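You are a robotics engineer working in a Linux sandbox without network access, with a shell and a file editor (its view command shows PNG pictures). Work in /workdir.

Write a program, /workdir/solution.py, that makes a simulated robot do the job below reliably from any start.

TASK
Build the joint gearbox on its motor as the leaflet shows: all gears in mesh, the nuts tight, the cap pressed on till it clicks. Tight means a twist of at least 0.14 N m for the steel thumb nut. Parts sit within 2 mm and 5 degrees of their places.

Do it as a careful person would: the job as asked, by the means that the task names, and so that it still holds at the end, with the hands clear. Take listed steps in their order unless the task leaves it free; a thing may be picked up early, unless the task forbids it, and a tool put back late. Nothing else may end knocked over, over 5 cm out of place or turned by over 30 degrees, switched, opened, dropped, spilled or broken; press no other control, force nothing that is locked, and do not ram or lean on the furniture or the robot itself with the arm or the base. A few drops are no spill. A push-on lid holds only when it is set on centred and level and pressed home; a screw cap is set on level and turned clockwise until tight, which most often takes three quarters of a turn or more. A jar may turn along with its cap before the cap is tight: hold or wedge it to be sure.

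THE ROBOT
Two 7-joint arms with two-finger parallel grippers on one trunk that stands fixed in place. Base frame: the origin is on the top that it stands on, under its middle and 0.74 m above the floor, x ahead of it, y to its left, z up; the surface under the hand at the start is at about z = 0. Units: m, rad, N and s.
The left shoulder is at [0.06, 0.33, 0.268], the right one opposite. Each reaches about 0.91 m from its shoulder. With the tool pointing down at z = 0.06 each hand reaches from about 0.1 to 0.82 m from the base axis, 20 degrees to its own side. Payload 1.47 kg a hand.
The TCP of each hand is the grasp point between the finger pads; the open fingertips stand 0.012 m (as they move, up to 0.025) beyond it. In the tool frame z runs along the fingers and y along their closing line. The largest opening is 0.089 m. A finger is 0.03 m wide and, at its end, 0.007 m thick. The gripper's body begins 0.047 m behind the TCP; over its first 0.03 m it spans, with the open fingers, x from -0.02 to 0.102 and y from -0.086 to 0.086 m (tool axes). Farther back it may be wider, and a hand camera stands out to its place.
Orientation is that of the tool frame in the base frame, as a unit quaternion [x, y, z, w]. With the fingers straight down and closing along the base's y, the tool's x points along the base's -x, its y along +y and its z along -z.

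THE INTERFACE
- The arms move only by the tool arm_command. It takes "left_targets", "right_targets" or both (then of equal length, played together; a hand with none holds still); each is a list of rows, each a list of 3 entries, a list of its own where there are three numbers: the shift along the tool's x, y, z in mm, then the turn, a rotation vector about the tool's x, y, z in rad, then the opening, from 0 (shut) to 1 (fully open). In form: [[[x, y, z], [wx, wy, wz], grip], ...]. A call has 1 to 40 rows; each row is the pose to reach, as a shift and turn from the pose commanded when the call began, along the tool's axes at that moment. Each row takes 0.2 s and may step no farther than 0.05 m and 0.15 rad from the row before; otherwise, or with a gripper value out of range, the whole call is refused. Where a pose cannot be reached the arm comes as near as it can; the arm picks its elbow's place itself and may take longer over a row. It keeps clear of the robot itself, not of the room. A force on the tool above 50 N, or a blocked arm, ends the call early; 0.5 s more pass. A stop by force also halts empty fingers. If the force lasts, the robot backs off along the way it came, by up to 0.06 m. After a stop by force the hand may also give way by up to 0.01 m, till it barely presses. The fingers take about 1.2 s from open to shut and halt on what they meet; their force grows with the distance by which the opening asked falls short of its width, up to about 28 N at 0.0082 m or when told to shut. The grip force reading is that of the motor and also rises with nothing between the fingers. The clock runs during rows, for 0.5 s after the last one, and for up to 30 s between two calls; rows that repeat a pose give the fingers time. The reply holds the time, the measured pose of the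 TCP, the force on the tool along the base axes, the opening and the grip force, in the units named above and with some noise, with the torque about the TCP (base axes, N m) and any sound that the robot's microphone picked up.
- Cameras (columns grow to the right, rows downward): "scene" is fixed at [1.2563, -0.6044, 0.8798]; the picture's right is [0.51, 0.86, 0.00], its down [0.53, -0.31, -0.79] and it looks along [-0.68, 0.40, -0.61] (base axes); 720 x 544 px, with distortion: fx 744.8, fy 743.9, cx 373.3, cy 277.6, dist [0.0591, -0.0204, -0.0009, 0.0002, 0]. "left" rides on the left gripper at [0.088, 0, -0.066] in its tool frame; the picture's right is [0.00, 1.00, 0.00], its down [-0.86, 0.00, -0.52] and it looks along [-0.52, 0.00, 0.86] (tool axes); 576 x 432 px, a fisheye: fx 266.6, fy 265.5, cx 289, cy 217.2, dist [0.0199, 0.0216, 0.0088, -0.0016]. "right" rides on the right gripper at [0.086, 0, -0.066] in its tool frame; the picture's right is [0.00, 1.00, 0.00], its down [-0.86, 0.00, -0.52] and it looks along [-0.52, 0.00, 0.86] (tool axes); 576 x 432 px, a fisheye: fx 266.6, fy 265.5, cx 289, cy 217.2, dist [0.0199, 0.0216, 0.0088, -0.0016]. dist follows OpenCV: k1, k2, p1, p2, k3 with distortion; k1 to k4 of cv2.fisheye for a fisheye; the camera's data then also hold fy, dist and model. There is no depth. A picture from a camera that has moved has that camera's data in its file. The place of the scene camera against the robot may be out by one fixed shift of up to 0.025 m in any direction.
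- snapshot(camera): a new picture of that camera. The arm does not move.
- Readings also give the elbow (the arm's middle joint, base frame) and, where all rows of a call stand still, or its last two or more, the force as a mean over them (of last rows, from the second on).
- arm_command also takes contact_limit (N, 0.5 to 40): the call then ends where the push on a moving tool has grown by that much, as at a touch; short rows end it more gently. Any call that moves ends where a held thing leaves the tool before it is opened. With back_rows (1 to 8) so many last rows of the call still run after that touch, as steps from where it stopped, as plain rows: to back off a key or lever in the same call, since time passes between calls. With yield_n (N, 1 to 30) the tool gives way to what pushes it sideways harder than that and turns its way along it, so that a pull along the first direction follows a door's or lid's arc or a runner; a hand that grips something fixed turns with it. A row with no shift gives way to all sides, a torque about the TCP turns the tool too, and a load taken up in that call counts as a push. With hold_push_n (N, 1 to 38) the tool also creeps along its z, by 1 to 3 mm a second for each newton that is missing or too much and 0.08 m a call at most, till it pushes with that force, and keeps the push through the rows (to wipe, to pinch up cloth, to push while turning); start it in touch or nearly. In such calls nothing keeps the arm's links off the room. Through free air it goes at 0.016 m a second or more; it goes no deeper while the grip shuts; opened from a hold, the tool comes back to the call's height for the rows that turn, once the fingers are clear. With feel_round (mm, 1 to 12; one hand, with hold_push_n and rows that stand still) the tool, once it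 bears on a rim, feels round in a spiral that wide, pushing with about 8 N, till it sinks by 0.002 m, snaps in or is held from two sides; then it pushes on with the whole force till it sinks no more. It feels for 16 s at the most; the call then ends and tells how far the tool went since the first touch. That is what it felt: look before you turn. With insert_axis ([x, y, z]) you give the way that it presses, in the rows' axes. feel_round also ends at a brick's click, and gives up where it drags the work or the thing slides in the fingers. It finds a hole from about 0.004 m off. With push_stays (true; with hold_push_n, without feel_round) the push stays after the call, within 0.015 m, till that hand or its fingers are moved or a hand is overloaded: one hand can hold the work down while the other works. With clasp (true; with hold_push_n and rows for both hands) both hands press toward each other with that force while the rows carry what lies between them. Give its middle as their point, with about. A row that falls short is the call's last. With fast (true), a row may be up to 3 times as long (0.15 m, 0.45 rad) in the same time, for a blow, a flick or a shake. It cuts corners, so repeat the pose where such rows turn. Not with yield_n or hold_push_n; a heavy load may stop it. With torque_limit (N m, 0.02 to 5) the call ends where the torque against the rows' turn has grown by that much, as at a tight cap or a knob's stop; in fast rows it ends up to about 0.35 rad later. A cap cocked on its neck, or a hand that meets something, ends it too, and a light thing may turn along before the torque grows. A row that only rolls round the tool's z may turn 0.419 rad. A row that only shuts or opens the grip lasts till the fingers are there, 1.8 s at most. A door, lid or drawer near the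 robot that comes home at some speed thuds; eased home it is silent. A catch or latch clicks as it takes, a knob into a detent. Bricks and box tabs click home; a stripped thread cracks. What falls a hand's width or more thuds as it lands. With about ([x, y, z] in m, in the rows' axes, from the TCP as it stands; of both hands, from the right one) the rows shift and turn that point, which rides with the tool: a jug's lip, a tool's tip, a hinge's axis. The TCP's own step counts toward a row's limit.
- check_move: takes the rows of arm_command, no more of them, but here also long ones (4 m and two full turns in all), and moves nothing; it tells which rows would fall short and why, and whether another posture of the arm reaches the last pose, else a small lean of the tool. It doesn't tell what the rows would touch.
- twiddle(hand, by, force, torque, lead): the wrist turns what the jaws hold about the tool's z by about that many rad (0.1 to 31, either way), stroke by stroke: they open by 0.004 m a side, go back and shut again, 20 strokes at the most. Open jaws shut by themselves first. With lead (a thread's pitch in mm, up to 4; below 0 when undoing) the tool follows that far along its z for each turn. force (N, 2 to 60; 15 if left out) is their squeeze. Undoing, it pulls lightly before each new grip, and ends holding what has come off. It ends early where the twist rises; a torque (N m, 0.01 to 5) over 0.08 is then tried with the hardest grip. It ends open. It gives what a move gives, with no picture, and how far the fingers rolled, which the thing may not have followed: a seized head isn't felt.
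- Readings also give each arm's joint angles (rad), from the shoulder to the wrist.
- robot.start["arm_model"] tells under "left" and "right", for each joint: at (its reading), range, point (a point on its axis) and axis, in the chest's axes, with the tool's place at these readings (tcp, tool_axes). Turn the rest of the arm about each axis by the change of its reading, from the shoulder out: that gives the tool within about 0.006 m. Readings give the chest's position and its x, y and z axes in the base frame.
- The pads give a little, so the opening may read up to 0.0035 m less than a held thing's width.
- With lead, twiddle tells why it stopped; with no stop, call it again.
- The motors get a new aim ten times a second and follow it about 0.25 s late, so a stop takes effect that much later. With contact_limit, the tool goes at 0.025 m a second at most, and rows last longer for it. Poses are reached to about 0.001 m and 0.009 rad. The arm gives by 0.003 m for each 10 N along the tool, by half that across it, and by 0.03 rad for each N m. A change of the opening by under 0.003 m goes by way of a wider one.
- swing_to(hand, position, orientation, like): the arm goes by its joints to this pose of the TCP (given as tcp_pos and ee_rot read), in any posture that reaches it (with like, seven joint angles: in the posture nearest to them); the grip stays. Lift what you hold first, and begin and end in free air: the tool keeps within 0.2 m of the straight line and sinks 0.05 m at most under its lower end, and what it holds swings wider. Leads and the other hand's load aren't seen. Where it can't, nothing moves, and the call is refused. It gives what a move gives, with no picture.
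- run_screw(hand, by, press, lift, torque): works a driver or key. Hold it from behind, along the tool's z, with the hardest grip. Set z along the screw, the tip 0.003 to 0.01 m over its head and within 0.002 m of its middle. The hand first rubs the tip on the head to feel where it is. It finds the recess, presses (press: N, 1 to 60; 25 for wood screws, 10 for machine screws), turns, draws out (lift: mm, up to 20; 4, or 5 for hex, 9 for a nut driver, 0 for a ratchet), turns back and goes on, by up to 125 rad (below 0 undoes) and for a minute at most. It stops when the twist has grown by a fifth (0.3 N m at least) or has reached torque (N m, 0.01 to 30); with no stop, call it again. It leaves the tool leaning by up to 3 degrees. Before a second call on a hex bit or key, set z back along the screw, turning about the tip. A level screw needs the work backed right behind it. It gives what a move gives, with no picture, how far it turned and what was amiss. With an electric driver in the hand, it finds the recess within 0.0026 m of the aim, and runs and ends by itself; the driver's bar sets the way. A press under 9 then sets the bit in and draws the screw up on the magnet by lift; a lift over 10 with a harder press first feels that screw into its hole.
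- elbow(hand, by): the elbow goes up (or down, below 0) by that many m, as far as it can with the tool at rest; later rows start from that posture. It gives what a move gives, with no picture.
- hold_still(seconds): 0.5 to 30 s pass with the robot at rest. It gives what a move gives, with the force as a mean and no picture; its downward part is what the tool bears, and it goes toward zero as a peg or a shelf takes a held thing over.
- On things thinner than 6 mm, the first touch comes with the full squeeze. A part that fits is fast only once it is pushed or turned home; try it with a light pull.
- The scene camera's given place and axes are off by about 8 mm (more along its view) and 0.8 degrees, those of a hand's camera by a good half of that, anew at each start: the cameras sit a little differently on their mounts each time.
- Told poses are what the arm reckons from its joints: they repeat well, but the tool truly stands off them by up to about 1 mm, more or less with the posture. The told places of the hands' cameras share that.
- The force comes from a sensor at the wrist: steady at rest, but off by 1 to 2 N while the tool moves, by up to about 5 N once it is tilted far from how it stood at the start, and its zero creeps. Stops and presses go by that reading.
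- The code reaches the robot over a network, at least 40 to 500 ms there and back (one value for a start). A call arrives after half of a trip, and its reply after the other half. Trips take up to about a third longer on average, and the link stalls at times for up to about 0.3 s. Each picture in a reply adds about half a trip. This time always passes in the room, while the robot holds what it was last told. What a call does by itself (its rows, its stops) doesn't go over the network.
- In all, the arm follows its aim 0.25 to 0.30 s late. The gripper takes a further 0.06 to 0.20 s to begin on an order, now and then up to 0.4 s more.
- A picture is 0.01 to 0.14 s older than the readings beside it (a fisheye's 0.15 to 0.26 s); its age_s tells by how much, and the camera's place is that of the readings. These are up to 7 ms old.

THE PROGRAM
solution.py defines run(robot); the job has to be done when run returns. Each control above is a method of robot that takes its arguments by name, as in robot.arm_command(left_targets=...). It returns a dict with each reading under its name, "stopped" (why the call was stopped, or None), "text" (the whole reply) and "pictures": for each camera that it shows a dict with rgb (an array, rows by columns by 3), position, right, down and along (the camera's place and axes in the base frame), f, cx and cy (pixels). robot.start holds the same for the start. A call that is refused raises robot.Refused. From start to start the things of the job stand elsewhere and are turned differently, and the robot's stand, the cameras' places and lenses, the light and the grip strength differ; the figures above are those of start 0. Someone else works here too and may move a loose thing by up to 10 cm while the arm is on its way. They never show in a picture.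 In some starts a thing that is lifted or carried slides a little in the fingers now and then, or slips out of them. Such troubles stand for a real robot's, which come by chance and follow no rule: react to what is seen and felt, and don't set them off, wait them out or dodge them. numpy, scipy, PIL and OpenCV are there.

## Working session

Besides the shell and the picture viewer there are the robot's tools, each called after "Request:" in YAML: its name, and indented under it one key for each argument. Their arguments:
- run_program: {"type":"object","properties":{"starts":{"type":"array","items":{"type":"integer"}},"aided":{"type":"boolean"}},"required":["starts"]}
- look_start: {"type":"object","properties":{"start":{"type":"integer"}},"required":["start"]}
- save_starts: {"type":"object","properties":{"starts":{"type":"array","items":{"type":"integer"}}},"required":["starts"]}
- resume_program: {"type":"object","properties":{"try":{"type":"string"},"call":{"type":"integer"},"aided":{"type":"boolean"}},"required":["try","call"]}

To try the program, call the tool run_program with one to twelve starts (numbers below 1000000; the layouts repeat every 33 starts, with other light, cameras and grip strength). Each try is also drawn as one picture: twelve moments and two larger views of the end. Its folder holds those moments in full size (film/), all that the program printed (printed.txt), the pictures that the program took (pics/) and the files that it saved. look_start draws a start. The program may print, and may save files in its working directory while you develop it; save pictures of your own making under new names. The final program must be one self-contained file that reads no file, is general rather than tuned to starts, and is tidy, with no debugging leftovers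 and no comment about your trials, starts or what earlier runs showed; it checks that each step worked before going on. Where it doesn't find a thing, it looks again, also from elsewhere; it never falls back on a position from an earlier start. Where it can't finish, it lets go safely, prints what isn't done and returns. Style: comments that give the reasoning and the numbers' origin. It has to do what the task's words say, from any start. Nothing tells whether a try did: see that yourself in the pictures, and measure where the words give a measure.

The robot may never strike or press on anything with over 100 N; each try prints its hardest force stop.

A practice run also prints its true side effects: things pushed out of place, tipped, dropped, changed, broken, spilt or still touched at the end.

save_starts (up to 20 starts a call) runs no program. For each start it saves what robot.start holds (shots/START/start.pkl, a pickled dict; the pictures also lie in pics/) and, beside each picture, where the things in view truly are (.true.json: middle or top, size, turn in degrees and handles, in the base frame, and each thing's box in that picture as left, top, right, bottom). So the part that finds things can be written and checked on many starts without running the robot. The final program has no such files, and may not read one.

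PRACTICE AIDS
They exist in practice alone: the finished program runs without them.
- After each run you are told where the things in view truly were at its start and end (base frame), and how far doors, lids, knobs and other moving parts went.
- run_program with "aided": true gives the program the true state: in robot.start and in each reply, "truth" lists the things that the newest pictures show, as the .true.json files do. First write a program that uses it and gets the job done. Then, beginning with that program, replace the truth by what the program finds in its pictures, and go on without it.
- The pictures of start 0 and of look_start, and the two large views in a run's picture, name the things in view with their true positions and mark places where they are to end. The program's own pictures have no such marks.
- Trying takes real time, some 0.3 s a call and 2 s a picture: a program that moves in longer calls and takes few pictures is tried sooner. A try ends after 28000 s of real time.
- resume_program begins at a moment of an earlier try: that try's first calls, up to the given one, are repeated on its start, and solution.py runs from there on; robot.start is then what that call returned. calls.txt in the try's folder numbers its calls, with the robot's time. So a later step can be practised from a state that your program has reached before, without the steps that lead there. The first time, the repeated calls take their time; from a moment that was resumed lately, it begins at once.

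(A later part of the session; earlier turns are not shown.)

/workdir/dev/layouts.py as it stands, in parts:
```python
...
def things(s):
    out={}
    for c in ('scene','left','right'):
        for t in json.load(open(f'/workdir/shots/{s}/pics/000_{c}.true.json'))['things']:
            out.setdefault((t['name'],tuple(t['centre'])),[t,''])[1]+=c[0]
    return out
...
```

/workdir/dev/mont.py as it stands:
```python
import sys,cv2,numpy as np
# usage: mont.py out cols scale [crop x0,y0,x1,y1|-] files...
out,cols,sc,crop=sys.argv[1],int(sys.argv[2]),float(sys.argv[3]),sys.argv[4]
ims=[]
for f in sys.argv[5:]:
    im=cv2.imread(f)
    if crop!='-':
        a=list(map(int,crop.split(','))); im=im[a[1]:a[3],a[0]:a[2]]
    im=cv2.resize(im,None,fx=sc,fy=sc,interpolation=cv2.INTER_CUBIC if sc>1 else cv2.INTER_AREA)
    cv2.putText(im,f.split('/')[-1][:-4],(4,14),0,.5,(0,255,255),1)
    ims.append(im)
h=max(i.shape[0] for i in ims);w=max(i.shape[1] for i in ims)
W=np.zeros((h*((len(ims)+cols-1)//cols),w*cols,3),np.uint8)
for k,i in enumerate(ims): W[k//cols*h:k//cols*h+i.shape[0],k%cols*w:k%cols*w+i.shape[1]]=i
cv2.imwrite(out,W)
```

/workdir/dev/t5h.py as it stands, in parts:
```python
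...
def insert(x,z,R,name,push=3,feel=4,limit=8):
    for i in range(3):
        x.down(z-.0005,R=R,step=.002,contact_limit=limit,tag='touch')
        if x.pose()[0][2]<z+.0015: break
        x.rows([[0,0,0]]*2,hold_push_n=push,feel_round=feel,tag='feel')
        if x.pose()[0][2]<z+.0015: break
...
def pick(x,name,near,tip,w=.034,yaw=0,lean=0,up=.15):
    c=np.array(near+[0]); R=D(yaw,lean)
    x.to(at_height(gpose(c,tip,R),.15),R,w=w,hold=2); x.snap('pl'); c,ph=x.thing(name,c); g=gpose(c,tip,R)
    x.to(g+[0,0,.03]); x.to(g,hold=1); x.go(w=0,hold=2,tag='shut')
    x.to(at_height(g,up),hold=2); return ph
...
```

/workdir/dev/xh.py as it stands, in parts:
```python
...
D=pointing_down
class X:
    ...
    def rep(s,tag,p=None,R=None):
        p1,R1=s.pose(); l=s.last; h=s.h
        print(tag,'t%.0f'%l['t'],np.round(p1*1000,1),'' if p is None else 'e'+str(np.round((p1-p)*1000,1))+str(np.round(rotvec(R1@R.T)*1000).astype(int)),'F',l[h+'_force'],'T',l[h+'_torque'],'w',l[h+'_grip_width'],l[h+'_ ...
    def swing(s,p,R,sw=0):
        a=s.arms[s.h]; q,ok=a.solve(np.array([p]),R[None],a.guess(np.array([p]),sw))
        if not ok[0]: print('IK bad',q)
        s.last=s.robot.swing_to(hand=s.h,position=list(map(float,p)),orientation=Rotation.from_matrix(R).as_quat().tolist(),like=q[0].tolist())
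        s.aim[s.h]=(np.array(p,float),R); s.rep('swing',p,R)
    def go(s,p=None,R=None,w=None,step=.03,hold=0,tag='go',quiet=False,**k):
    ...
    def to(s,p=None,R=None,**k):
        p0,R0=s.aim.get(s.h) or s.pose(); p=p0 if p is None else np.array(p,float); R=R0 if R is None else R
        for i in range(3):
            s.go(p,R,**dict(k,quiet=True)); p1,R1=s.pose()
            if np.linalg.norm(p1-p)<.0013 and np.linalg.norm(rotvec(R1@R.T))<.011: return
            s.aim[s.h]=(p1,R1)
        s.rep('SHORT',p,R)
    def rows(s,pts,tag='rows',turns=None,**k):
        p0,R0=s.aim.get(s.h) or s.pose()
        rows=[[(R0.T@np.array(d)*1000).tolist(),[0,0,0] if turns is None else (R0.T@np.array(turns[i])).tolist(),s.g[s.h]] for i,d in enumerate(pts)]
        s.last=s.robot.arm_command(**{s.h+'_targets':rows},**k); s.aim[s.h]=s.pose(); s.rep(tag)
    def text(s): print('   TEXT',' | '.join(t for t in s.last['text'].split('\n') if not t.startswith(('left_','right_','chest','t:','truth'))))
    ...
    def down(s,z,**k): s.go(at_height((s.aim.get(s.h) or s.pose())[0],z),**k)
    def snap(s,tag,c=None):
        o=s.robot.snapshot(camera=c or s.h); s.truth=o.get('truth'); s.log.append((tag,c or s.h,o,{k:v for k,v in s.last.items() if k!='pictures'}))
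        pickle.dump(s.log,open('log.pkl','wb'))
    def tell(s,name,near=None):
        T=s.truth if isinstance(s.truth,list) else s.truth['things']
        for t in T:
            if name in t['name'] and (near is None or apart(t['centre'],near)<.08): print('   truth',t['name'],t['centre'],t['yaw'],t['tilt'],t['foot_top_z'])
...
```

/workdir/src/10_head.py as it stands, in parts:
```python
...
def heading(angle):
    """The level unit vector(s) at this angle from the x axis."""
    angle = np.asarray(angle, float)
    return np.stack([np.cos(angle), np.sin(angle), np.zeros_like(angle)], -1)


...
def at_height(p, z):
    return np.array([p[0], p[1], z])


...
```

Request:
resume_program:
  try: "012_start0"
  call: 26
  aided: true

```text
start 0: the program ran to its end; ended at 154 s after 62 calls; force stops 0; side effects: none; picture: runs/014_start0/film.png
truly, at the start (base frame, m): ring gear middle [0.192, 0.06, 0.009], turned 19.0 degrees; planet gear middle [0.207, -0.22, 0.012], turned -96.0 degrees; planet gear middle [0.275, -0.174, 0.012], turned 0.0 degrees; planet gear middle [0.5, -0.108, 0.012], turned -27.0 degrees; sun gear middle [0.376, -0.124, 0.012], turned -125.0 degrees; carrier plate middle [0.594, 0.153, 0.017], turned 5.0 degrees; steel thumb nut middle [0.739, -0.086, 0.007], turned 159.0 degrees; steel thumb nut middle [0.682, -0.043, 0.007], turned -137.0 degrees; steel thumb nut middle [0.612, -0.093, 0.007], turned 81.0 degrees; shaft cap middle [0.574, -0.02, 0.011], turned -105.0 degrees; joint motor middle [0.43, 0.03, 0.047], turned 0.0 degrees; gearbox leaflet middle [0.432, 0.339, 0.133], turned -5.0 degrees; round wooden block middle [0.595, 0.146, 0.007], turned -97.0 degrees
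truly, at the end (base frame, m): ring gear middle [0.43, 0.029, 0.061], turned 20.0 degrees; planet gear middle [0.459, 0.013, 0.064], turned -35.0 degrees; planet gear middle [0.43, 0.063, 0.064], turned -10.0 degrees; planet gear middle [0.401, 0.013, 0.064], turned -80.0 degrees; sun gear middle [0.43, 0.03, 0.064], turned -116.0 degrees; carrier plate middle [0.594, 0.153, 0.017], turned 5.0 degrees; steel thumb nut middle [0.739, -0.086, 0.007], turned 159.0 degrees; steel thumb nut middle [0.682, -0.043, 0.007], turned -137.0 degrees; steel thumb nut middle [0.612, -0.093, 0.007], turned 81.0 degrees; shaft cap middle [0.574, -0.02, 0.011], turned -105.0 degrees; joint motor middle [0.43, 0.03, 0.047], turned 0.0 degrees; round wooden block middle [0.595, 0.146, 0.007], turned -97.0 degrees; gearbox leaflet middle [0.432, 0.339, 0.133], turned -5.0 degrees
3, -0.1, 0.1] T [0.01, -0.05, 0.0] w 0.0189 28.2  
   truth planet gear [0.43, 0.063, 0.064] -10.0 0 [0.052, 0.075]
   truth planet gear [0.401, 0.012, 0.107] -79.0 0 [0.096, 0.119]
touch t82 [400.8  13.9  95.1] e[-0.1  0.6  0.7][-1 -2  1] F [-1.1, -0.4, 1.8] T [-0.02, -0.04, 0.01] w 0.0189 27.3  
   truth planet gear [0.43, 0.063, 0.064] -7.0 0 [0.052, 0.075]
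   truth planet gear [0.401, 0.013, 0.064] -79.0 0 [0.052, 0.075]
   truth ring gear [0.43, 0.029, 0.061] 21.0 0 [0.052, 0.069]
shut t98 [ 207.7 -219.5   42.3] e[ 0.2  0.1 -0.4][ 1 -1  0] F [-0.2, -0.1, 0.0] T [0.04, -0.02, 0.03] w 0.0189 27.8  
   truth planet gear [0.207, -0.22, 0.049] -96.0 0 [0.037, 0.06]
setdown t104 [ 330.7 -209.4   42.2] e[0.2 0.2 2.5][ 2 -1  1] F [-0.5, -0.1, 0.2] T [0.04, -0.07, 0.04] w 0.0189 27.9 the force on the tool changed by as much as was asked; the c 
go t106 [ 330.8 -209.5   42.2] e[ 0.1 -0.1  0. ][-1 -2  1] F [-0.4, 0.0, -0.2] T [0.0, -0.05, 0.04] w 0.03 0.2  
go t108 [ 330.4 -208.8  119.8] e[-0.3  0.6 -0.2][0 0 0] F [-0.2, -0.1, 0.0] T [0.03, -0.03, 0.03] w 0.03 0.0  
   truth planet gear [0.33, -0.21, 0.012] -96.0 0 [0.0, 0.023]
shut t115 [ 330.  -210.4   43. ] e[ 0.  -0.4  0.1][-2  2 -4] F [-0.3, 0.0, 0.2] T [0.01, -0.03, 0.01] w 0.0189 27.8  
   truth planet gear [0.459, 0.013, 0.107] -37.0 0 [0.095, 0.119]
   truth planet gear [0.43, 0.063, 0.064] -7.0 0 [0.052, 0.075]
   truth planet gear [0.401, 0.013, 0.064] -79.0 0 [0.052, 0.075]
touch t128 [459.5  13.5  95.3] e[0.1 0.2 0.9][-2  3 -2] F [-0.7, -1.2, 2.9] T [-0.07, -0.07, 0.01] w 0.0189 27.7  
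   truth planet gear [0.459, 0.013, 0.064] -38.0 0 [0.052, 0.075]
   truth planet gear [0.43, 0.063, 0.064] -9.0 0 [0.052, 0.075]
   truth planet gear [0.401, 0.013, 0.064] -79.0 0 [0.052, 0.075]
   truth ring gear [0.43, 0.029, 0.061] 20.0 0 [0.052, 0.069]
shut t139 [ 375.5 -123.8   42.5] e[-0.5  0.2 -0.4][2 8 6] F [-0.4, -0.3, 0.1] T [0.02, -0.04, 0.02] w 0.0181 27.7  
   truth sun gear [0.43, 0.03, 0.109] -116.0 0 [0.097, 0.12]
touch t150 [430.   30.3  94.6] e[-0.2  0.1  0.2][2 6 3] F [-0.2, -0.3, 1.1] T [0.0, -0.05, 0.02] w 0.0181 27.8  
   truth sun gear [0.43, 0.03, 0.064] -116.0 0 [0.052, 0.075]
   truth ring gear [0.43, 0.029, 0.061] 20.0 0 [0.052, 0.069]
   truth planet gear [0.459, 0.013, 0.064] -35.0 0 [0.052, 0.075]
   truth planet gear [0.43, 0.063, 0.064] -10.0 0 [0.052, 0.075]
   truth planet gear [0.401, 0.013, 0.064] -80.0 0 [0.052, 0.075]
   truth sun gear [0.43, 0.03, 0.064] -116.0 0 [0.052, 0.075]
```

```bash
cd /workdir; head -c -2000 runs/014_start0/printed.txt
```

```text
touch t52 [429.9  63.9 118.8] e[ 0.2 -0.2 23.7][ 2  4 -4] F [0.0, 0.0, -0.2] T [0.01, 0.01, 0.0] w 0.0181 27.9 the force on the tool changed by as much as was asked; the c 
feel t61 [428.8  63.3  95.9]  F [0.2, 1.0, 1.1] T [0.0, -0.05, 0.0] w 0.0181 28.1 it sank and bears again, or is held from two sides; the comm [('the right tool went since the first touch', [-0.0012, -0.0007, -0.0075])]
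   truth planet gear [0.43, 0.063, 0.064] -10.0 0 [0.052, 0.075]
   truth ring gear [0.43, 0.03, 0.061] 20.0 0 [0.052, 0.069]
shut t71 [ 500.1 -107.6   43. ] e[0.1 0.4 0.1][ 2 -2 -2] F [-0.3, -0.1, 0.1] T [0.01, -0.05, 0.0] w 0.0189 28.2  
   truth planet gear [0.43, 0.063, 0.064] -10.0 0 [0.052, 0.075]
   truth planet gear [0.401, 0.012, 0.107] -79.0 0 [0.096, 0.119]
touch t82 [400.8  13.9  95.1] e[-0.1  0.6  0.7][-1 -2  1] F [-1.1, -0.4, 1.8] T [-0.02, -0.04, 0.01] w 0.0189 27.3  
   truth planet gear [0.43, 0.063, 0.064] -7.0 0 [0.052, 0.075]
   truth planet gear [0.401, 0.013, 0.064] -79.0 0 [0.052, 0.075]
   truth ring gear [0.43, 0.029, 0.061] 21.0 0 [0.052, 0.069]
shut t98 
```

```bash
cd /workdir; tail -2 runs/014_start0/calls.txt; cat > dev/t6.py <<'E'
def run(robot):
    x=X(robot)
    c=np.array([.595,.146,0]); a=np.radians(-25); R=D(a); g=c+heading(a)*.031
    x.to(at_height(g,.15),R,w=.034,hold=2); x.snap('car'); x.tell('carrier'); x.tell('block')
    x.to(at_height(g,.07)); x.to(at_height(g,.0135+.0254),hold=1); x.go(w=0,hold=2,tag='shut'); x.to(at_height(g,.15),hold=2); x.snap('carup'); x.tell('carrier'); x.tell('block')
    b=np.radians(-30); R=D(b); g=M+heading(b)*.031
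    x.to(at_height(g,.15),R); x.to(at_height(g,.124),hold=2); x.snap('carover'); x.tell('carrier')
    insert(x,.0755+.0254,R,'carrier'); x.snap('carin'); x.tell('carrier')
    x.go(w=.026,hold=3,quiet=True); x.down(.15,hold=2,quiet=True); x.snap('cardone'); x.tell('carrier')
    pick(x,'nut',[.612,-.093],.005); x.snap('nutup'); x.tell('nut',[.612,-.093])
    s=STUDS[2]; R=D(0)
    x.to(at_height(s,.14),R); x.to(at_height(s,.128),hold=2); x.snap('nutover'); x.tell('nut',M)
    x.down(.110,step=.001,contact_limit=3,tag='touch'); x.snap('nuton'); x.tell('nut',M)
    x.rows([[0,0,0]]*4,hold_push_n=4,tag='push'); x.snap('nuton'); x.tell('nut',M)
    for i in range(2):
        x.last=robot.twiddle(hand='right',by=6.28,lead=1.0,torque=.2); x.aim.pop('right',None); x.rep('twiddle'); x.text(); x.snap('tw'); x.tell('nut',M)
E
cat src/10_head.py src/30_arm.py dev/xh.py dev/t5h.py dev/t6.py > solution.py
```

```text
87 153.4 s arm_command
88 153.6 s snapshot
```

Request:
resume_program:
  try: "014_start0"
  call: 87
  aided: true

```text
start 0: the program ran to its end; ended at 301 s after 46 calls; force stops 0; side effects: none; picture: runs/015_start0/film.png
truly, at the start (base frame, m): ring gear middle [0.192, 0.06, 0.009], turned 19.0 degrees; planet gear middle [0.207, -0.22, 0.012], turned -96.0 degrees; planet gear middle [0.275, -0.174, 0.012], turned 0.0 degrees; planet gear middle [0.5, -0.108, 0.012], turned -27.0 degrees; sun gear middle [0.376, -0.124, 0.012], turned -125.0 degrees; carrier plate middle [0.594, 0.153, 0.017], turned 5.0 degrees; steel thumb nut middle [0.739, -0.086, 0.007], turned 159.0 degrees; steel thumb nut middle [0.682, -0.043, 0.007], turned -137.0 degrees; steel thumb nut middle [0.612, -0.093, 0.007], turned 81.0 degrees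; shaft cap middle [0.574, -0.02, 0.011], turned -105.0 degrees; joint motor middle [0.43, 0.03, 0.047], turned 0.0 degrees; gearbox leaflet middle [0.432, 0.339, 0.133], turned -5.0 degrees; round wooden block middle [0.595, 0.146, 0.007], turned -97.0 degrees
truly, at the end (base frame, m): ring gear middle [0.43, 0.029, 0.061], turned 20.0 degrees; planet gear middle [0.459, 0.012, 0.064], turned -35.0 degrees; planet gear middle [0.431, 0.063, 0.064], turned -10.0 degrees; planet gear middle [0.401, 0.013, 0.064], turned -80.0 degrees; sun gear middle [0.43, 0.03, 0.064], turned -116.0 degrees; carrier plate middle [0.587, 0.138, 0.018], turned 8.0 degrees; steel thumb nut middle [0.739, -0.086, 0.007], turned 159.0 degrees; steel thumb nut middle [0.682, -0.043, 0.007], turned -137.0 degrees; steel thumb nut middle [0.459, 0.013, 0.092], turned 74.0 degrees; shaft cap middle [0.574, -0.02, 0.011], turned -105.0 degrees; joint motor middle [0.43, 0.03, 0.047], turned 0.0 degrees; round wooden block middle [0.593, 0.146, 0.007], turned -96.0 degrees; gearbox leaflet middle [0.432, 0.339, 0.133], turned -5.0 degrees
 8.0 18 [-0.002, 0.039]
   truth round wooden block [0.593, 0.146, 0.007] -96.0 0 [0.0, 0.014]
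   truth carrier plate [0.587, 0.138, 0.018] 8.0 18 [-0.002, 0.039]
touch t177 [457.4  15.5 117.2] e[ 0.4  0.8 16.8][ 1 -2  0] F [-0.5, -0.3, 0.4] T [0.02, -0.05, 0.01] w 0.0 21.2 the force on the tool changed by as much as was asked; the c 
feel t194 [458.9  18.  117.2]  F [-1.8, -0.2, 3.0] T [-0.03, -0.02, 0.0] w 0.0 21.5  [('the right tool went since the first touch', [0.0016, 0.0027, 0.0])]
touch t196 [458.9  18.  117.2] e[ 0.   0.  16.8][ 1 -2  0] F [-0.9, -0.3, 1.3] T [-0.02, -0.05, 0.01] w 0.0 22.4 the force on the tool changed by as much as was asked; the c 
feel t213 [454.9  20.2 117.1]  F [-0.3, -1.1, 2.8] T [-0.05, -0.04, 0.01] w 0.0 22.2  [('the right tool went since the first touch', [-0.0041, 0.0023, 0.0])]
touch t214 [454.5  20.3 117.1] e[-0.4  0.1 16.7][-1 -2  0] F [-0.8, -0.7, 1.4] T [0.0, -0.02, 0.01] w 0.0 21.8 the force on the tool changed by as much as was asked; the c 
feel t230 [459.1  24.4 108.8]  F [-0.7, 0.1, 0.1] T [0.0, -0.09, 0.01] w 0.0 22.0 it sank and bears again, or is held from two sides; the comm [('the right tool went since the first touch', [0.0042, 0.0038, -0.0084])]
   truth carrier plate [0.587, 0.138, 0.018] 8.0 18 [-0.002, 0.039]
   truth carrier plate [0.587, 0.138, 0.018] 8.0 18 [-0.002, 0.039]
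shut t241 [612.2 -93.9  30.7] e[ 0.2 -0.9  0.3][ 0  0 -6] F [-0.2, 0.0, 0.1] T [0.01, -0.04, 0.02] w 0.0213 27.4  
   truth steel thumb nut [0.612, -0.094, 0.126] 81.0 0 [0.12, 0.133]
   truth steel thumb nut [0.46, 0.013, 0.104] 81.0 0 [0.098, 0.111]
touch t249 [459.8  13.4 122.7] e[ 0.4  0.1 12.7][-2  0 -4] F [-0.8, -0.2, 0.3] T [-0.02, -0.02, 0.02] w 0.0213 27.9 the force on the tool changed by as much as was asked; the c 
   truth steel thumb nut [0.46, 0.013, 0.099] 81.0 0 [0.092, 0.105]
push t251 [459.8  13.3 122.4]  F [-2.4, -1.8, 4.0] T [-0.07, 0.04, 0.02] w 0.0213 28.0  
   truth steel thumb nut [0.46, 0.013, 0.098] 81.0 0 [0.092, 0.105]
twiddle t271 [459.7  12.7 117.1]  F [-0.4, -0.1, -0.1] T [0.02, -0.07, 0.02] w 0.0321 0.2  [('fingers rolled', 6.283), ('strokes', 3)]
   TEXT fingers rolled: 6.283 | strokes: 3
   truth steel thumb nut [0.459, 0.013, 0.093] 77.0 0 [0.087, 0.1]
twiddle t300 [459.8  13.  115.4]  F [-0.4, 0.1, -0.2] T [-0.02, -0.06, 0.01] w 0.0316 0.1  [('fingers rolled', 6.283), ('strokes', 4)]
   TEXT fingers rolled: 6.283 | strokes: 4
   truth steel thumb nut [0.459, 0.013, 0.092] 74.0 0 [0.086, 0.099]
```

```bash
cd /workdir; head -c -2000 runs/015_start0/printed.txt
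```

```text
SHORT t158 [608.5 124.6 149.9] e[-14.6  -8.3  -0.1][-1 -4 46] F [-0.2, 0.2, 0.0] T [-0.01, -0.05, 0.01] w 0.034 0.1  [('right hand out of reach, approached as far as the arm can', 'row 1 (row 1: the arm is stretched; short by 0.017 m and 0.052 rad)')]
   truth carrier plate [0.594, 0.153, 0.017] 5.0 0 [0.014, 0.02]
   truth round wooden block [0.595, 0.146, 0.007] -97.0 0 [0.0, 0.014]
SHORT t162 [618.6 129.5  77.3] e[-4.5 -3.4  7.3][-1 -4  0] F [0.0, -0.3, 0.1] T [0.05, -0.01, 0.01] w 0.034 0.1  [('right hand out of reach, approached as far as the arm can', 'row 1 (row 1: the arm is stretched; short by 0.008 m and 0.0 rad)')]
SHORT t165 [620.1 131.5  43.2] e[-3.  -1.4  4.3][2 0 2] F [-0.2, -0.1, 0.0] T [0.02, -0.03, 0.01] w 0.034 0.0  [('right hand out of reach, approached as far as the arm can', 'row 1 (row 1: the arm is stretched; short by 0.006 m and 0.0 rad)')]
shut t167 [620.5 131.2  44.4] e[ 0.4 -0.3  1.2][0 0 0] F [-0.3, 0.1, 1.6] T [0.01, -0.07, 0.0] w 0.0 22.2 the held thing left the tool; the commanded pose is now the  
SHORT t170 [617.5 128.5  96.9] e[ -5.6  -4.4 -53.1][ 0  0 -2] F [-0.4, -0.1, -0.3] T [0.03, -0.07, 0.01] w 0.0 22.2  [('right hand out of reach, approached as far as the arm can', 'row 1 (row 1: the arm is stretched; short by 0.011 m and 0.0 rad)')]
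   truth carrier plate [0.587, 0.138, 0.018] 8.0 18 [-0.002, 0.039]
   truth round wooden block [0.593, 0.146, 0.007] -96.0 0 [0.0, 0.014]
   truth carrier plate [0.587, 0.138, 0.018] 8.0 18 [-0.002, 0.039]
touch t177 [457.4  15.5 117.2] e[ 0.4  0.8 16.8][ 1 -2  0] F [-0.5, -0.3, 0.4] T [0.02, -0.05, 0.01] w 0.0 21.2 the force on the tool changed by as much as was asked; the c 
feel t194 [458.9  18.  117.2]  F [-1.8, -0.2, 3.0] T [-0.03, -0.02, 0.0] w 0.0 21.5  [('the right tool went since the first touch', [0.0016, 0.0027, 0.0])]
touch t
```

```bash
cd /workdir; python - <<'E'
s=open('dev/t6.py').read()
s=s.replace("a=np.radians(-25)","a=np.radians(-145)").replace("b=np.radians(-30)","b=np.radians(-150)").replace("    x.to(at_height(g,.15),R,w=.034,hold=2); x.snap('car')","    x.swing([.5,.05,.16],R); x.to(at_height(g,.13),R,w=.034,hold=2); x.snap('car')").replace("x.go(w=0,hold=2,tag='shut'); x.to(at_height(g,.15),hold=2)","x.go(w=0,hold=2,tag='shut'); x.to(at_height(g,.14),hold=2)")
s=s.replace("    pick(x,'nut'","    x.swing([.5,-.05,.16],D(0)); pick(x,'nut'")
s=s[:s.index("    x.rows([[0,0,0]]*4")]+"""    x.rows([[0,0,0]]*4,hold_push_n=4,tag='push'); x.snap('nuton'); x.tell('nut',M)
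    for by in (1,1,2,25,12):
        x.last=robot.twiddle(hand='right',by=by,lead=1.0,torque=.2); x.aim.pop('right',None); x.rep('twiddle'); x.snap('tw'); x.tell('nut',M)
        if x.last['stopped']: x.text(); break
    x.g['right']=None; x.down(.15,hold=2); x.snap('nutdone')
    pick(x,'cap',[.574,-.02],.012); x.snap('capup'); x.tell('cap')
    R=D(0); x.to(at_height(M,.15),R); x.to(at_height(M,.137),hold=2); x.snap('capover'); x.tell('cap')
    x.down(.115,step=.001,contact_limit=4,tag='touch'); x.snap('capon'); x.tell('cap')
    x.down(.115,step=.001,contact_limit=10,tag='touch'); x.snap('capon'); x.tell('cap')
    x.down(.110,step=.001,contact_limit=20,tag='touch'); x.snap('capon'); x.tell('cap'); x.text()
"""
open('dev/t6.py','w').write(s)
s=open('dev/xh.py').read()
s=s.replace("        s.rep('SHORT',p,R)","        s.rep('SHORT',p,R); raise SystemExit")
open('dev/xh.py','w').write(s)
E
cat src/10_head.py src/30_arm.py dev/xh.py dev/t5h.py dev/t6.py > solution.py
```

```text
(no output)
```

Request:
resume_program:
  try: "014_start0"
  call: 87
  aided: true

```text
start 0: the program ran to its end; ended at 348 s after 53 calls; force stops 0; side effects: shaft cap is still touched; picture: runs/016_start0/film.png
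truly, at the start (base frame, m): ring gear middle [0.192, 0.06, 0.009], turned 19.0 degrees; planet gear middle [0.207, -0.22, 0.012], turned -96.0 degrees; planet gear middle [0.275, -0.174, 0.012], turned 0.0 degrees; planet gear middle [0.5, -0.108, 0.012], turned -27.0 degrees; sun gear middle [0.376, -0.124, 0.012], turned -125.0 degrees; carrier plate middle [0.594, 0.153, 0.017], turned 5.0 degrees; steel thumb nut middle [0.739, -0.086, 0.007], turned 159.0 degrees; steel thumb nut middle [0.682, -0.043, 0.007], turned -137.0 degrees; steel thumb nut middle [0.612, -0.093, 0.007], turned 81.0 degrees; shaft cap middle [0.574, -0.02, 0.011], turned -105.0 degrees; joint motor middle [0.43, 0.03, 0.047], turned 0.0 degrees; gearbox leaflet middle [0.432, 0.339, 0.133], turned -5.0 degrees; round wooden block middle [0.595, 0.146, 0.007], turned -97.0 degrees
truly, at the end (base frame, m): ring gear middle [0.43, 0.029, 0.061], turned 20.0 degrees; planet gear middle [0.459, 0.013, 0.064], turned -35.0 degrees; planet gear middle [0.43, 0.063, 0.064], turned -10.0 degrees; planet gear middle [0.401, 0.013, 0.064], turned -80.0 degrees; sun gear middle [0.43, 0.03, 0.064], turned -116.0 degrees; carrier plate middle [0.431, 0.036, 0.079], turned 0.0 degrees; steel thumb nut middle [0.739, -0.086, 0.007], turned 159.0 degrees; steel thumb nut middle [0.682, -0.043, 0.007], turned -137.0 degrees; steel thumb nut middle [0.459, 0.013, 0.089], turned -15.0 degrees; shaft cap middle [0.451, 0.02, 0.124], turned -104.0 degrees; joint motor middle [0.43, 0.03, 0.047], turned 0.0 degrees; round wooden block middle [0.595, 0.146, 0.007], turned -97.0 degrees; gearbox leaflet middle [0.432, 0.339, 0.133], turned -5.0 degrees
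.0, -0.04, 0.01] w 0.02 27.5  
   truth carrier plate [0.43, 0.037, 0.079] 0.0 0 [0.076, 0.082]
   truth carrier plate [0.431, 0.036, 0.079] 0.0 0 [0.076, 0.082]
swing t180 [499.9 -50.3 160.2] e[-0.1 -0.3  0.2][-2  4  2] F [-0.2, 0.0, 0.2] T [0.0, -0.04, 0.01] w 0.0265 0.0  
shut t187 [611.9 -92.8  30.5] e[-0.1  0.2  0.1][0 2 2] F [-0.5, 0.0, 0.0] T [0.02, -0.06, 0.01] w 0.0213 28.7  
   truth steel thumb nut [0.612, -0.093, 0.126] 81.0 0 [0.12, 0.133]
   truth steel thumb nut [0.46, 0.013, 0.104] 81.0 0 [0.098, 0.111]
touch t195 [459.4  13.2 121.9] e[ 0.  -0.1 11.9][0 2 2] F [-0.5, -0.1, -0.1] T [0.01, -0.03, 0.01] w 0.0213 27.9 the force on the tool changed by as much as was asked; the c 
   truth steel thumb nut [0.46, 0.013, 0.098] 81.0 0 [0.091, 0.104]
push t197 [459.1  13.1 117.8]  F [-2.1, -1.4, 4.1] T [-0.01, 0.01, 0.01] w 0.0208 27.8  
   truth steel thumb nut [0.459, 0.013, 0.094] 80.0 0 [0.088, 0.101]
twiddle t204 [459.2  13.5 115.8]  F [-0.4, 0.0, 0.0] T [0.0, -0.07, 0.01] w 0.0321 0.2  [('fingers rolled', 0.995), ('strokes', 1)]
   truth steel thumb nut [0.459, 0.013, 0.094] 22.0 0 [0.087, 0.1]
twiddle t211 [459.4  13.5 115.6]  F [-0.4, 0.0, -0.1] T [0.01, -0.07, 0.01] w 0.0321 0.0  [('fingers rolled', 0.995), ('strokes', 1)]
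   truth steel thumb nut [0.459, 0.013, 0.094] -35.0 0 [0.087, 0.1]
twiddle t220 [459.5  13.  115.3]  F [-0.4, -0.1, -0.1] T [0.02, -0.06, 0.01] w 0.0321 0.1  [('fingers rolled', 2.007), ('strokes', 2)]
   truth steel thumb nut [0.459, 0.013, 0.093] -150.0 0 [0.087, 0.1]
twiddle t281 [459.7  13.4 113.7]  F [-0.3, 0.0, -0.1] T [0.0, -0.05, 0.01] w 0.0321 0.0  [('fingers rolled', 16.93), ('strokes', 6)]
   truth steel thumb nut [0.459, 0.013, 0.091] -42.0 0 [0.084, 0.097]
twiddle t330 [459.5  12.7 111.2]  F [-0.4, 0.1, -0.2] T [-0.02, -0.06, 0.01] w 0.0316 0.1  [('fingers rolled', 12.008), ('strokes', 5)]
   truth steel thumb nut [0.459, 0.013, 0.089] -15.0 0 [0.082, 0.095]
go t332 [459.4  12.2 150. ] e[-0.1 -0.5  0. ][0 0 0] F [-0.5, 0.0, -0.4] T [0.0, -0.08, 0.01] w 0.0316 0.0  
shut t341 [574.  -20.3  36.8] e[ 0.  -0.3 -0.6][4 8 0] F [-0.4, 0.0, -0.1] T [-0.01, -0.07, 0.01] w 0.0181 27.6  
   truth shaft cap [0.574, -0.02, 0.124] -105.0 0 [0.113, 0.135]
SHORT t348 [451.3  20.4 149.5] e[21.1 -9.8 -0.5][ 4  2 18] F [-0.6, 0.1, -0.2] T [-0.02, -0.1, 0.02] w 0.0181 27.9  [('right hand out of reach, approached as far as the arm can', 'row 1 (row 1: joint 7 at its end (1 is at the shoulder); short by 0.024 m and 0.017 rad)')]
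```

```bash
cd /workdir; head -c -2000 runs/016_start0/printed.txt
```

```text
swing t157 [500.1  50.3 160. ] e[0.1 0.3 0. ][-3  3  0] F [-0.1, -0.1, 0.0] T [0.01, -0.02, 0.01] w 0.0232 0.1  
   truth carrier plate [0.594, 0.153, 0.017] 5.0 0 [0.014, 0.02]
   truth round wooden block [0.595, 0.146, 0.007] -97.0 0 [0.0, 0.014]
shut t163 [569.5 128.3  39.1] e[-0.1  0.1  0.2][-1  2  0] F [-0.2, -0.1, 0.1] T [0.02, -0.04, 0.01] w 0.02 27.2  
   truth carrier plate [0.595, 0.152, 0.118] 5.0 0 [0.115, 0.121]
   truth round wooden block [0.595, 0.146, 0.007] -97.0 0 [0.0, 0.014]
   truth carrier plate [0.43, 0.037, 0.102] 0.0 0 [0.099, 0.105]
touch t172 [402.8  14.6 100.9] e[-0.5 -0.1  0.5][ 2 -1 -4] F [-0.3, -0.1, -0.1] T [0.0, -0.04, 0.01] w 0.02 27.5  
   truth carrier plate [0.43, 0.037, 0.079] 0.0 0 [0.076, 0.082]
   truth carrier plate [0.431, 0.036, 0.079] 0.0 0 [0.076, 0.082]
swing t180 [499.9 -50.3 160.2] e[-0.1 -0.3  0.2][-2  4  2] F [-0.2, 0.0, 0.2] T [0.0, -0.04, 0.01] w 0.0265 0.0  
shut t187 [611.9 -92.8  30.5] e[-0.1  0.2  0.1][0 2 2] F [-0.5, 0.0, 0.0] T [0.02, -0.06, 0.01] w 0.0213 28.7  
   truth steel thumb nut [0.612, -0.093, 0.126] 81.0 0 [0.12, 0.133]
   truth steel thumb nut [0.46, 0.013, 0.10
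```

```bash
cd /workdir; grep -n twiddle runs/016_start0/calls.txt; cat > dev/t7.py <<'E'
def run(robot):
    x=X(robot); print(x.last['right_joint angles'])
    for by in (12,6):
        x.last=robot.twiddle(hand='right',by=by,lead=1.0,torque=.2); x.aim.pop('right',None); x.rep('twiddle'); x.text(); x.snap('tw'); x.tell('nut',M)
    x.g['right']=None; x.down(.15,hold=2); x.snap('nutdone'); x.swing([.5,0,.16],D(0))
    pick(x,'cap',[.574,-.02],.012); x.snap('capup'); x.tell('cap')
    R=D(0); x.to(at_height(M,.15),R); x.to(at_height(M,.137),hold=2); x.snap('capover'); x.tell('cap')
    x.down(.115,step=.001,contact_limit=4,tag='touch'); x.snap('capon'); x.tell('cap')
    x.down(.115,step=.001,contact_limit=10,tag='touch'); x.snap('capon'); x.tell('cap')
    x.down(.110,step=.001,contact_limit=20,tag='touch'); x.snap('capon'); x.tell('cap'); x.text()
    x.down(.110,step=.001,contact_limit=30,tag='touch'); x.snap('capon'); x.tell('cap'); x.text()
    x.go(w=.026,hold=3,quiet=True); x.down(.15,hold=2,quiet=True); x.snap('capdone'); x.tell('cap')
    x.go(w=0,hold=4); x.down(.12,step=.001,contact_limit=35,tag='press'); x.text(); x.down(.16,hold=2); x.snap('capdone'); x.tell('cap')
E
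cat src/10_head.py src/30_arm.py dev/xh.py dev/t5h.py dev/t7.py > solution.py
```

```text
119:119 203.8 s twiddle
121:121 211.3 s twiddle
123:123 219.6 s twiddle
125:125 280.9 s twiddle
127:127 330.4 s twiddle
```

Request:
resume_program:
  try: "016_start0"
  call: 127
  aided: true

```text
start 0: the program ran to its end; ended at 423 s after 32 calls; force stops 0; side effects: none; picture: runs/017_start0/film.png
truly, at the start (base frame, m): ring gear middle [0.192, 0.06, 0.009], turned 19.0 degrees; planet gear middle [0.207, -0.22, 0.012], turned -96.0 degrees; planet gear middle [0.275, -0.174, 0.012], turned 0.0 degrees; planet gear middle [0.5, -0.108, 0.012], turned -27.0 degrees; sun gear middle [0.376, -0.124, 0.012], turned -125.0 degrees; carrier plate middle [0.594, 0.153, 0.017], turned 5.0 degrees; steel thumb nut middle [0.739, -0.086, 0.007], turned 159.0 degrees; steel thumb nut middle [0.682, -0.043, 0.007], turned -137.0 degrees; steel thumb nut middle [0.612, -0.093, 0.007], turned 81.0 degrees; shaft cap middle [0.574, -0.02, 0.011], turned -105.0 degrees; joint motor middle [0.43, 0.03, 0.047], turned 0.0 degrees; gearbox leaflet middle [0.432, 0.339, 0.133], turned -5.0 degrees; round wooden block middle [0.595, 0.146, 0.007], turned -97.0 degrees
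truly, at the end (base frame, m): ring gear middle [0.43, 0.029, 0.061], turned 20.0 degrees; planet gear middle [0.459, 0.013, 0.064], turned -35.0 degrees; planet gear middle [0.43, 0.063, 0.064], turned -10.0 degrees; planet gear middle [0.401, 0.013, 0.064], turned -80.0 degrees; sun gear middle [0.43, 0.03, 0.064], turned -116.0 degrees; carrier plate middle [0.431, 0.036, 0.079], turned 0.0 degrees; steel thumb nut middle [0.739, -0.086, 0.007], turned 159.0 degrees; steel thumb nut middle [0.682, -0.043, 0.007], turned -137.0 degrees; steel thumb nut middle [0.459, 0.013, 0.088], turned 56.0 degrees; shaft cap middle [0.43, 0.03, 0.093], turned -105.0 degrees; joint motor middle [0.43, 0.03, 0.047], turned 0.0 degrees; round wooden block middle [0.595, 0.146, 0.007], turned -97.0 degrees; gearbox leaflet middle [0.432, 0.339, 0.133], turned -5.0 degrees
ed: the twist at the wrist rose to the torque asked for
   truth steel thumb nut [0.459, 0.013, 0.088] 57.0 0 [0.082, 0.095]
twiddle t378 [459.1  12.9 110. ]  F [-0.3, 0.0, 0.0] T [-0.01, -0.06, 0.02] w 0.0316 0.1 the twist at the wrist rose to the torque asked for [('fingers rolled', 0.017), ('strokes', 2)]
   TEXT fingers rolled: 0.017 | strokes: 2 | stopped: the twist at the wrist rose to the torque asked for
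   truth steel thumb nut [0.459, 0.013, 0.088] 56.0 0 [0.082, 0.095]
go t380 [459.2  12.8 150.1] e[ 0.1 -0.1  0.1][0 0 0] F [-0.5, 0.1, -0.3] T [-0.02, -0.08, 0.01] w 0.0316 0.0  
swing t384 [500.   -0.6 159.9] e[ 0.  -0.6 -0.1][0 2 0] F [-0.3, 0.3, -0.2] T [-0.03, -0.06, 0.02] w 0.0316 0.0  
shut t391 [573.6 -19.5  37.3] e[-0.4  0.5 -0.1][-2  2 -2] F [-0.3, 0.3, 0.3] T [-0.03, -0.05, 0.02] w 0.0175 28.2  
   truth shaft cap [0.574, -0.02, 0.124] -105.0 0 [0.113, 0.135]
   truth shaft cap [0.43, 0.03, 0.111] -105.0 0 [0.1, 0.122]
touch t401 [430.2  30.3 120.2] e[0.  0.1 5.2][-2  2 -2] F [-0.2, 0.2, 0.3] T [-0.01, -0.05, 0.02] w 0.0175 27.8 the force on the tool changed by as much as was asked; the c 
   truth shaft cap [0.43, 0.03, 0.094] -105.0 0 [0.083, 0.105]
touch t404 [430.4  30.4 120.2] e[0.2 0.1 5.2][0 0 0] F [-0.6, -0.3, 1.1] T [0.0, -0.05, 0.02] w 0.0175 27.9 the force on the tool changed by as much as was asked; the c 
   truth shaft cap [0.43, 0.03, 0.094] -105.0 0 [0.083, 0.105]
touch t407 [430.4  30.3 119.1] e[ 0.  -0.1  9.1][-4  0  0] F [-7.3, -6.6, 17.3] T [-0.25, 0.1, 0.01] w 0.0175 28.6  [('heard', 'snap')]
   truth shaft cap [0.43, 0.03, 0.093] -105.0 0 [0.082, 0.104]
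   TEXT right joints allow a turn about the tool's z of: [6.109, -0.698] | heard: snap
touch t408 [430.4  30.3 119.1] e[ 0.  -0.1  9.1][-4  0  0] F [-7.3, -6.6, 17.2] T [-0.25, 0.11, 0.01] w 0.0175 28.5  
   truth shaft cap [0.43, 0.03, 0.093] -105.0 0 [0.082, 0.104]
   TEXT right joints allow a turn about the tool's z of: [6.109, -0.698]
   truth shaft cap [0.43, 0.03, 0.093] -105.0 0 [0.082, 0.104]
go t414 [430.   30.4 150. ] e[-0.4  0.   0. ][-2  0  0] F [-0.4, 0.1, -0.2] T [-0.02, -0.08, 0.02] w 0.0 20.4  
press t421 [429.8  31.2 128.6] e[-0.6  0.8  8.6][-2  0  2] F [-8.7, -6.2, 17.1] T [-0.18, 0.12, 0.01] w 0.0 21.8  
   TEXT right joints allow a turn about the tool's z of: [6.109, -0.698]
go t423 [429.7  30.2 159.5] e[-0.7 -0.2 -0.5][-2  0 -2] F [-0.4, 0.1, -0.2] T [-0.02, -0.08, 0.02] w 0.0 20.5  
   truth shaft cap [0.43, 0.03, 0.093] -105.0 0 [0.082, 0.104]
```

```bash
cd /workdir; head -c -2000 runs/017_start0/printed.txt
```

```text
[0.721, 0.319, -0.016, 1.988, 0.019, 0.824, 2.22]
twiddle t366 [459.3  12.8 110.2]  F [-0.3, 0.1, -0.1] T [-0.02, -0.06, 0.02] w 0.0316 0.1 the twist at the wrist rose to the torque asked for [('fingers rolled', 5.061), ('strokes', 4)]
   TEXT fingers rolled: 5.061 | strokes: 4 | stopped: the twist at the wrist rose to the torque asked for
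   truth steel thumb nut [0.459, 0.013, 0.088] 57.0 0 [0.082, 0.095]
twiddle t378 [459.1  12.9 110. ]  F [-0.3, 0.0, 0.0] T [-0.01, -0.06, 0.02] w 0.0316 0.1 the twist at the wrist rose to the torque asked for [('fingers rolled', 0.017), ('strokes', 2)]
   TEXT fingers rolled: 0.017 | strokes: 2 | stopped: the twist at the wrist rose to the torque asked for
   truth steel thumb nut [0.459, 0.013, 0.088] 56.0 0 [0.082, 0.095]
go t380 [459.2 
```

```bash
cd /workdir; cat > dev/v3.py <<'E'
import sys; sys.path.insert(0,'/workdir/dev')
from layouts import *
for s in range(33):
    T=[t for (t,v) in things(s).values()]; d=pickle.load(open(f'/workdir/shots/{s}/start.pkl','rb'))
    m=[t for t in T if t['name']=='joint motor'][0]; l=[t for t in T if 'leaflet' in t['name']][0]
    a=np.radians(m['yaw']); R=np.array([[np.cos(a),-np.sin(a),0],[np.sin(a),np.cos(a),0],[0,0,1]]); c=np.array(m['centre'])*[1,1,0]
    f=lambda p:np.round((np.array(p)-c)@R,2)
    P=np.array([f(t['centre']) for t in T if t is not m and t is not l])
    print(s,m['yaw'],'cam',f(d['pictures']['scene']['position']),'leaf',f(l['centre'])[:2],round((l['yaw']-m['yaw']+180)%360-180),'base',f([0,0,0])[:2],'parts',P.min(0)[:2],P.max(0)[:2],len(P))
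E
python dev/v3.py; python dev/mont.py pics/v2.png 4 0.66 - $(for s in 1 3 5 8 10 15 19 21 23 25 28 30; do cp shots/$s/pics/000_scene.png /tmp/s$s.png; echo /tmp/s$s.png; done)
```

```text
0 0.0 cam [ 0.83 -0.63  0.88] leaf [0.   0.31] -5 base [-0.43 -0.03] parts [-0.24 -0.25] [0.31 0.12] 11
1 -45.0 cam [-0.74 -0.2   0.67] leaf [-0.01  0.28] -3 base [-0.38 -0.18] parts [-0.37 -0.2 ] [0.31 0.09] 11
2 0.0 cam [ 0.53 -0.67  0.72] leaf [0.09 0.29] 3 base [-0.53 -0.03] parts [-0.37 -0.28] [0.35 0.14] 11
3 -90.0 cam [-0.03 -0.22  1.07] leaf [0.08 0.3 ] -7 base [ 0.12 -0.28] parts [-0.38 -0.23] [0.4  0.13] 11
4 0.0 cam [ 0.5  -0.4   0.82] leaf [0.07 0.26] 0 base [-0.53 -0.03] parts [-0.4  -0.25] [0.24 0.08] 10
5 -90.0 cam [ 0.72 -0.11  0.63] leaf [0.11 0.28] 14 base [ 0.22 -0.38] parts [-0.34 -0.2 ] [0.29 0.05] 11
6 0.0 cam [ 0.71 -0.29  0.64] leaf [-0.02  0.28] -1 base [-0.43 -0.03] parts [-0.35 -0.26] [0.32 0.11] 11
7 -135.0 cam [ 0.4  -0.19  0.85] leaf [-0.04  0.28] 5 base [ 0.32 -0.18] parts [-0.41 -0.21] [0.27 0.14] 11
8 -90.0 cam [ 0.7  -0.21  0.61] leaf [-0.04  0.29] 4 base [ 0.17 -0.33] parts [-0.43 -0.16] [0.35 0.15] 11
9 0.0 cam [ 0.42 -0.28  0.86] leaf [0.07 0.24] 2 base [-0.53 -0.03] parts [-0.36 -0.21] [0.24 0.04] 10
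10 -180.0 cam [ 0.48 -0.31  0.89] leaf [-0.06  0.3 ] 9 base [ 0.37 -0.03] parts [-0.46 -0.33] [0.23 0.1 ] 11
11 -90.0 cam [ 0.9  -0.24  0.46] leaf [0.09 0.23] 9 base [ 0.12 -0.38] parts [-0.34 -0.25] [0.38 0.14] 11
12 0.0 cam [ 0.55 -0.36  0.76] leaf [0.06 0.31] 6 base [-0.53 -0.03] parts [-0.36 -0.22] [0.22 0.1 ] 11
13 0.0 cam [ 0.71 -0.43  0.66] leaf [0.11 0.25] 11 base [-0.53 -0.03] parts [-0.36 -0.27] [0.27 0.17] 10
14 -90.0 cam [ 0.32 -0.51  0.86] leaf [-0.12  0.23] -4 base [ 0.12 -0.38] parts [-0.37 -0.23] [0.28 0.06] 11
15 -135.0 cam [ 0.5  -0.7   1.16] leaf [-0.14  0.27] -16 base [ 0.22 -0.18] parts [-0.41 -0.21] [0.28 0.11] 11
16 -90.0 cam [ 0.05 -0.25  1.01] leaf [0.07 0.29] -5 base [ 0.12 -0.38] parts [-0.27 -0.16] [0.34 0.12] 11
17 -90.0 cam [-0.85 -0.43  0.98] leaf [-0.07  0.26] 4 base [ 0.22 -0.38] parts [-0.33 -0.26] [0.38 0.19] 11
18 -135.0 cam [-0.7  -0.31  0.61] leaf [-0.04  0.3 ] 9 base [ 0.22 -0.18] parts [-0.35 -0.18] [0.31 0.13] 11
19 -180.0 cam [-0.66 -0.36  0.72] leaf [-0.    0.31] -5 base [ 0.37 -0.03] parts [-0.39 -0.24] [0.24 0.12] 11
20 -45.0 cam [-0.02 -0.26  1.  ] leaf [0.01 0.23] -2 base [-0.38 -0.18] parts [-0.36 -0.19] [0.25 0.03] 11
21 -180.0 cam [-0.55 -0.35  0.87] leaf [-0.05  0.3 ] 4 base [ 0.37 -0.03] parts [-0.42 -0.23] [0.23 0.14] 11
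22 0.0 cam [ 0.59 -0.51  1.11] leaf [-0.07  0.31] -5 base [-0.53 -0.03] parts [-0.38 -0.2 ] [0.24 0.08] 10
23 -90.0 cam [ 0.06 -0.33  1.06] leaf [-0.08  0.26] -2 base [ 0.12 -0.33] parts [-0.32 -0.24] [0.36 0.15] 11
24 0.0 cam [ 0.53 -0.57  0.65] leaf [0.06 0.22] -6 base [-0.53 -0.03] parts [-0.38 -0.21] [0.28 0.03] 10
25 -180.0 cam [-0.57 -0.33  0.82] leaf [-0.1   0.28] -8 base [ 0.47 -0.03] parts [-0.38 -0.2 ] [0.32 0.07] 11
26 -90.0 cam [ 0.1  -0.26  1.04] leaf [0.05 0.28] 5 base [ 0.17 -0.33] parts [-0.3  -0.22] [0.37 0.09] 11
27 0.0 cam [ 0.44 -0.56  0.81] leaf [0.   0.29] -11 base [-0.43 -0.03] parts [-0.33 -0.27] [0.28 0.11] 11
28 0.0 cam [ 0.44 -0.74  0.72] leaf [-0.04  0.3 ] -5 base [-0.53 -0.03] parts [-0.43 -0.28] [0.29 0.17] 11
29 0.0 cam [ 0.46 -0.68  0.78] leaf [-0.01  0.28] -7 base [-0.53 -0.03] parts [-0.31 -0.29] [0.3  0.18] 10
30 180.0 cam [-0.58 -0.14  0.83] leaf [-0.12  0.29] -5 base [ 0.47 -0.03] parts [-0.31 -0.21] [0.39 0.13] 11
31 0.0 cam [-0.75 -0.23  0.62] leaf [0.05 0.29] -3 base [-0.53 -0.03] parts [-0.33 -0.21] [0.27 0.14] 11
32 0.0 cam [ 0.37 -0.55  0.77] leaf [0.04 0.27] -10 base [-0.53 -0.03] parts [-0.35 -0.24] [0.28 0.03] 11
```

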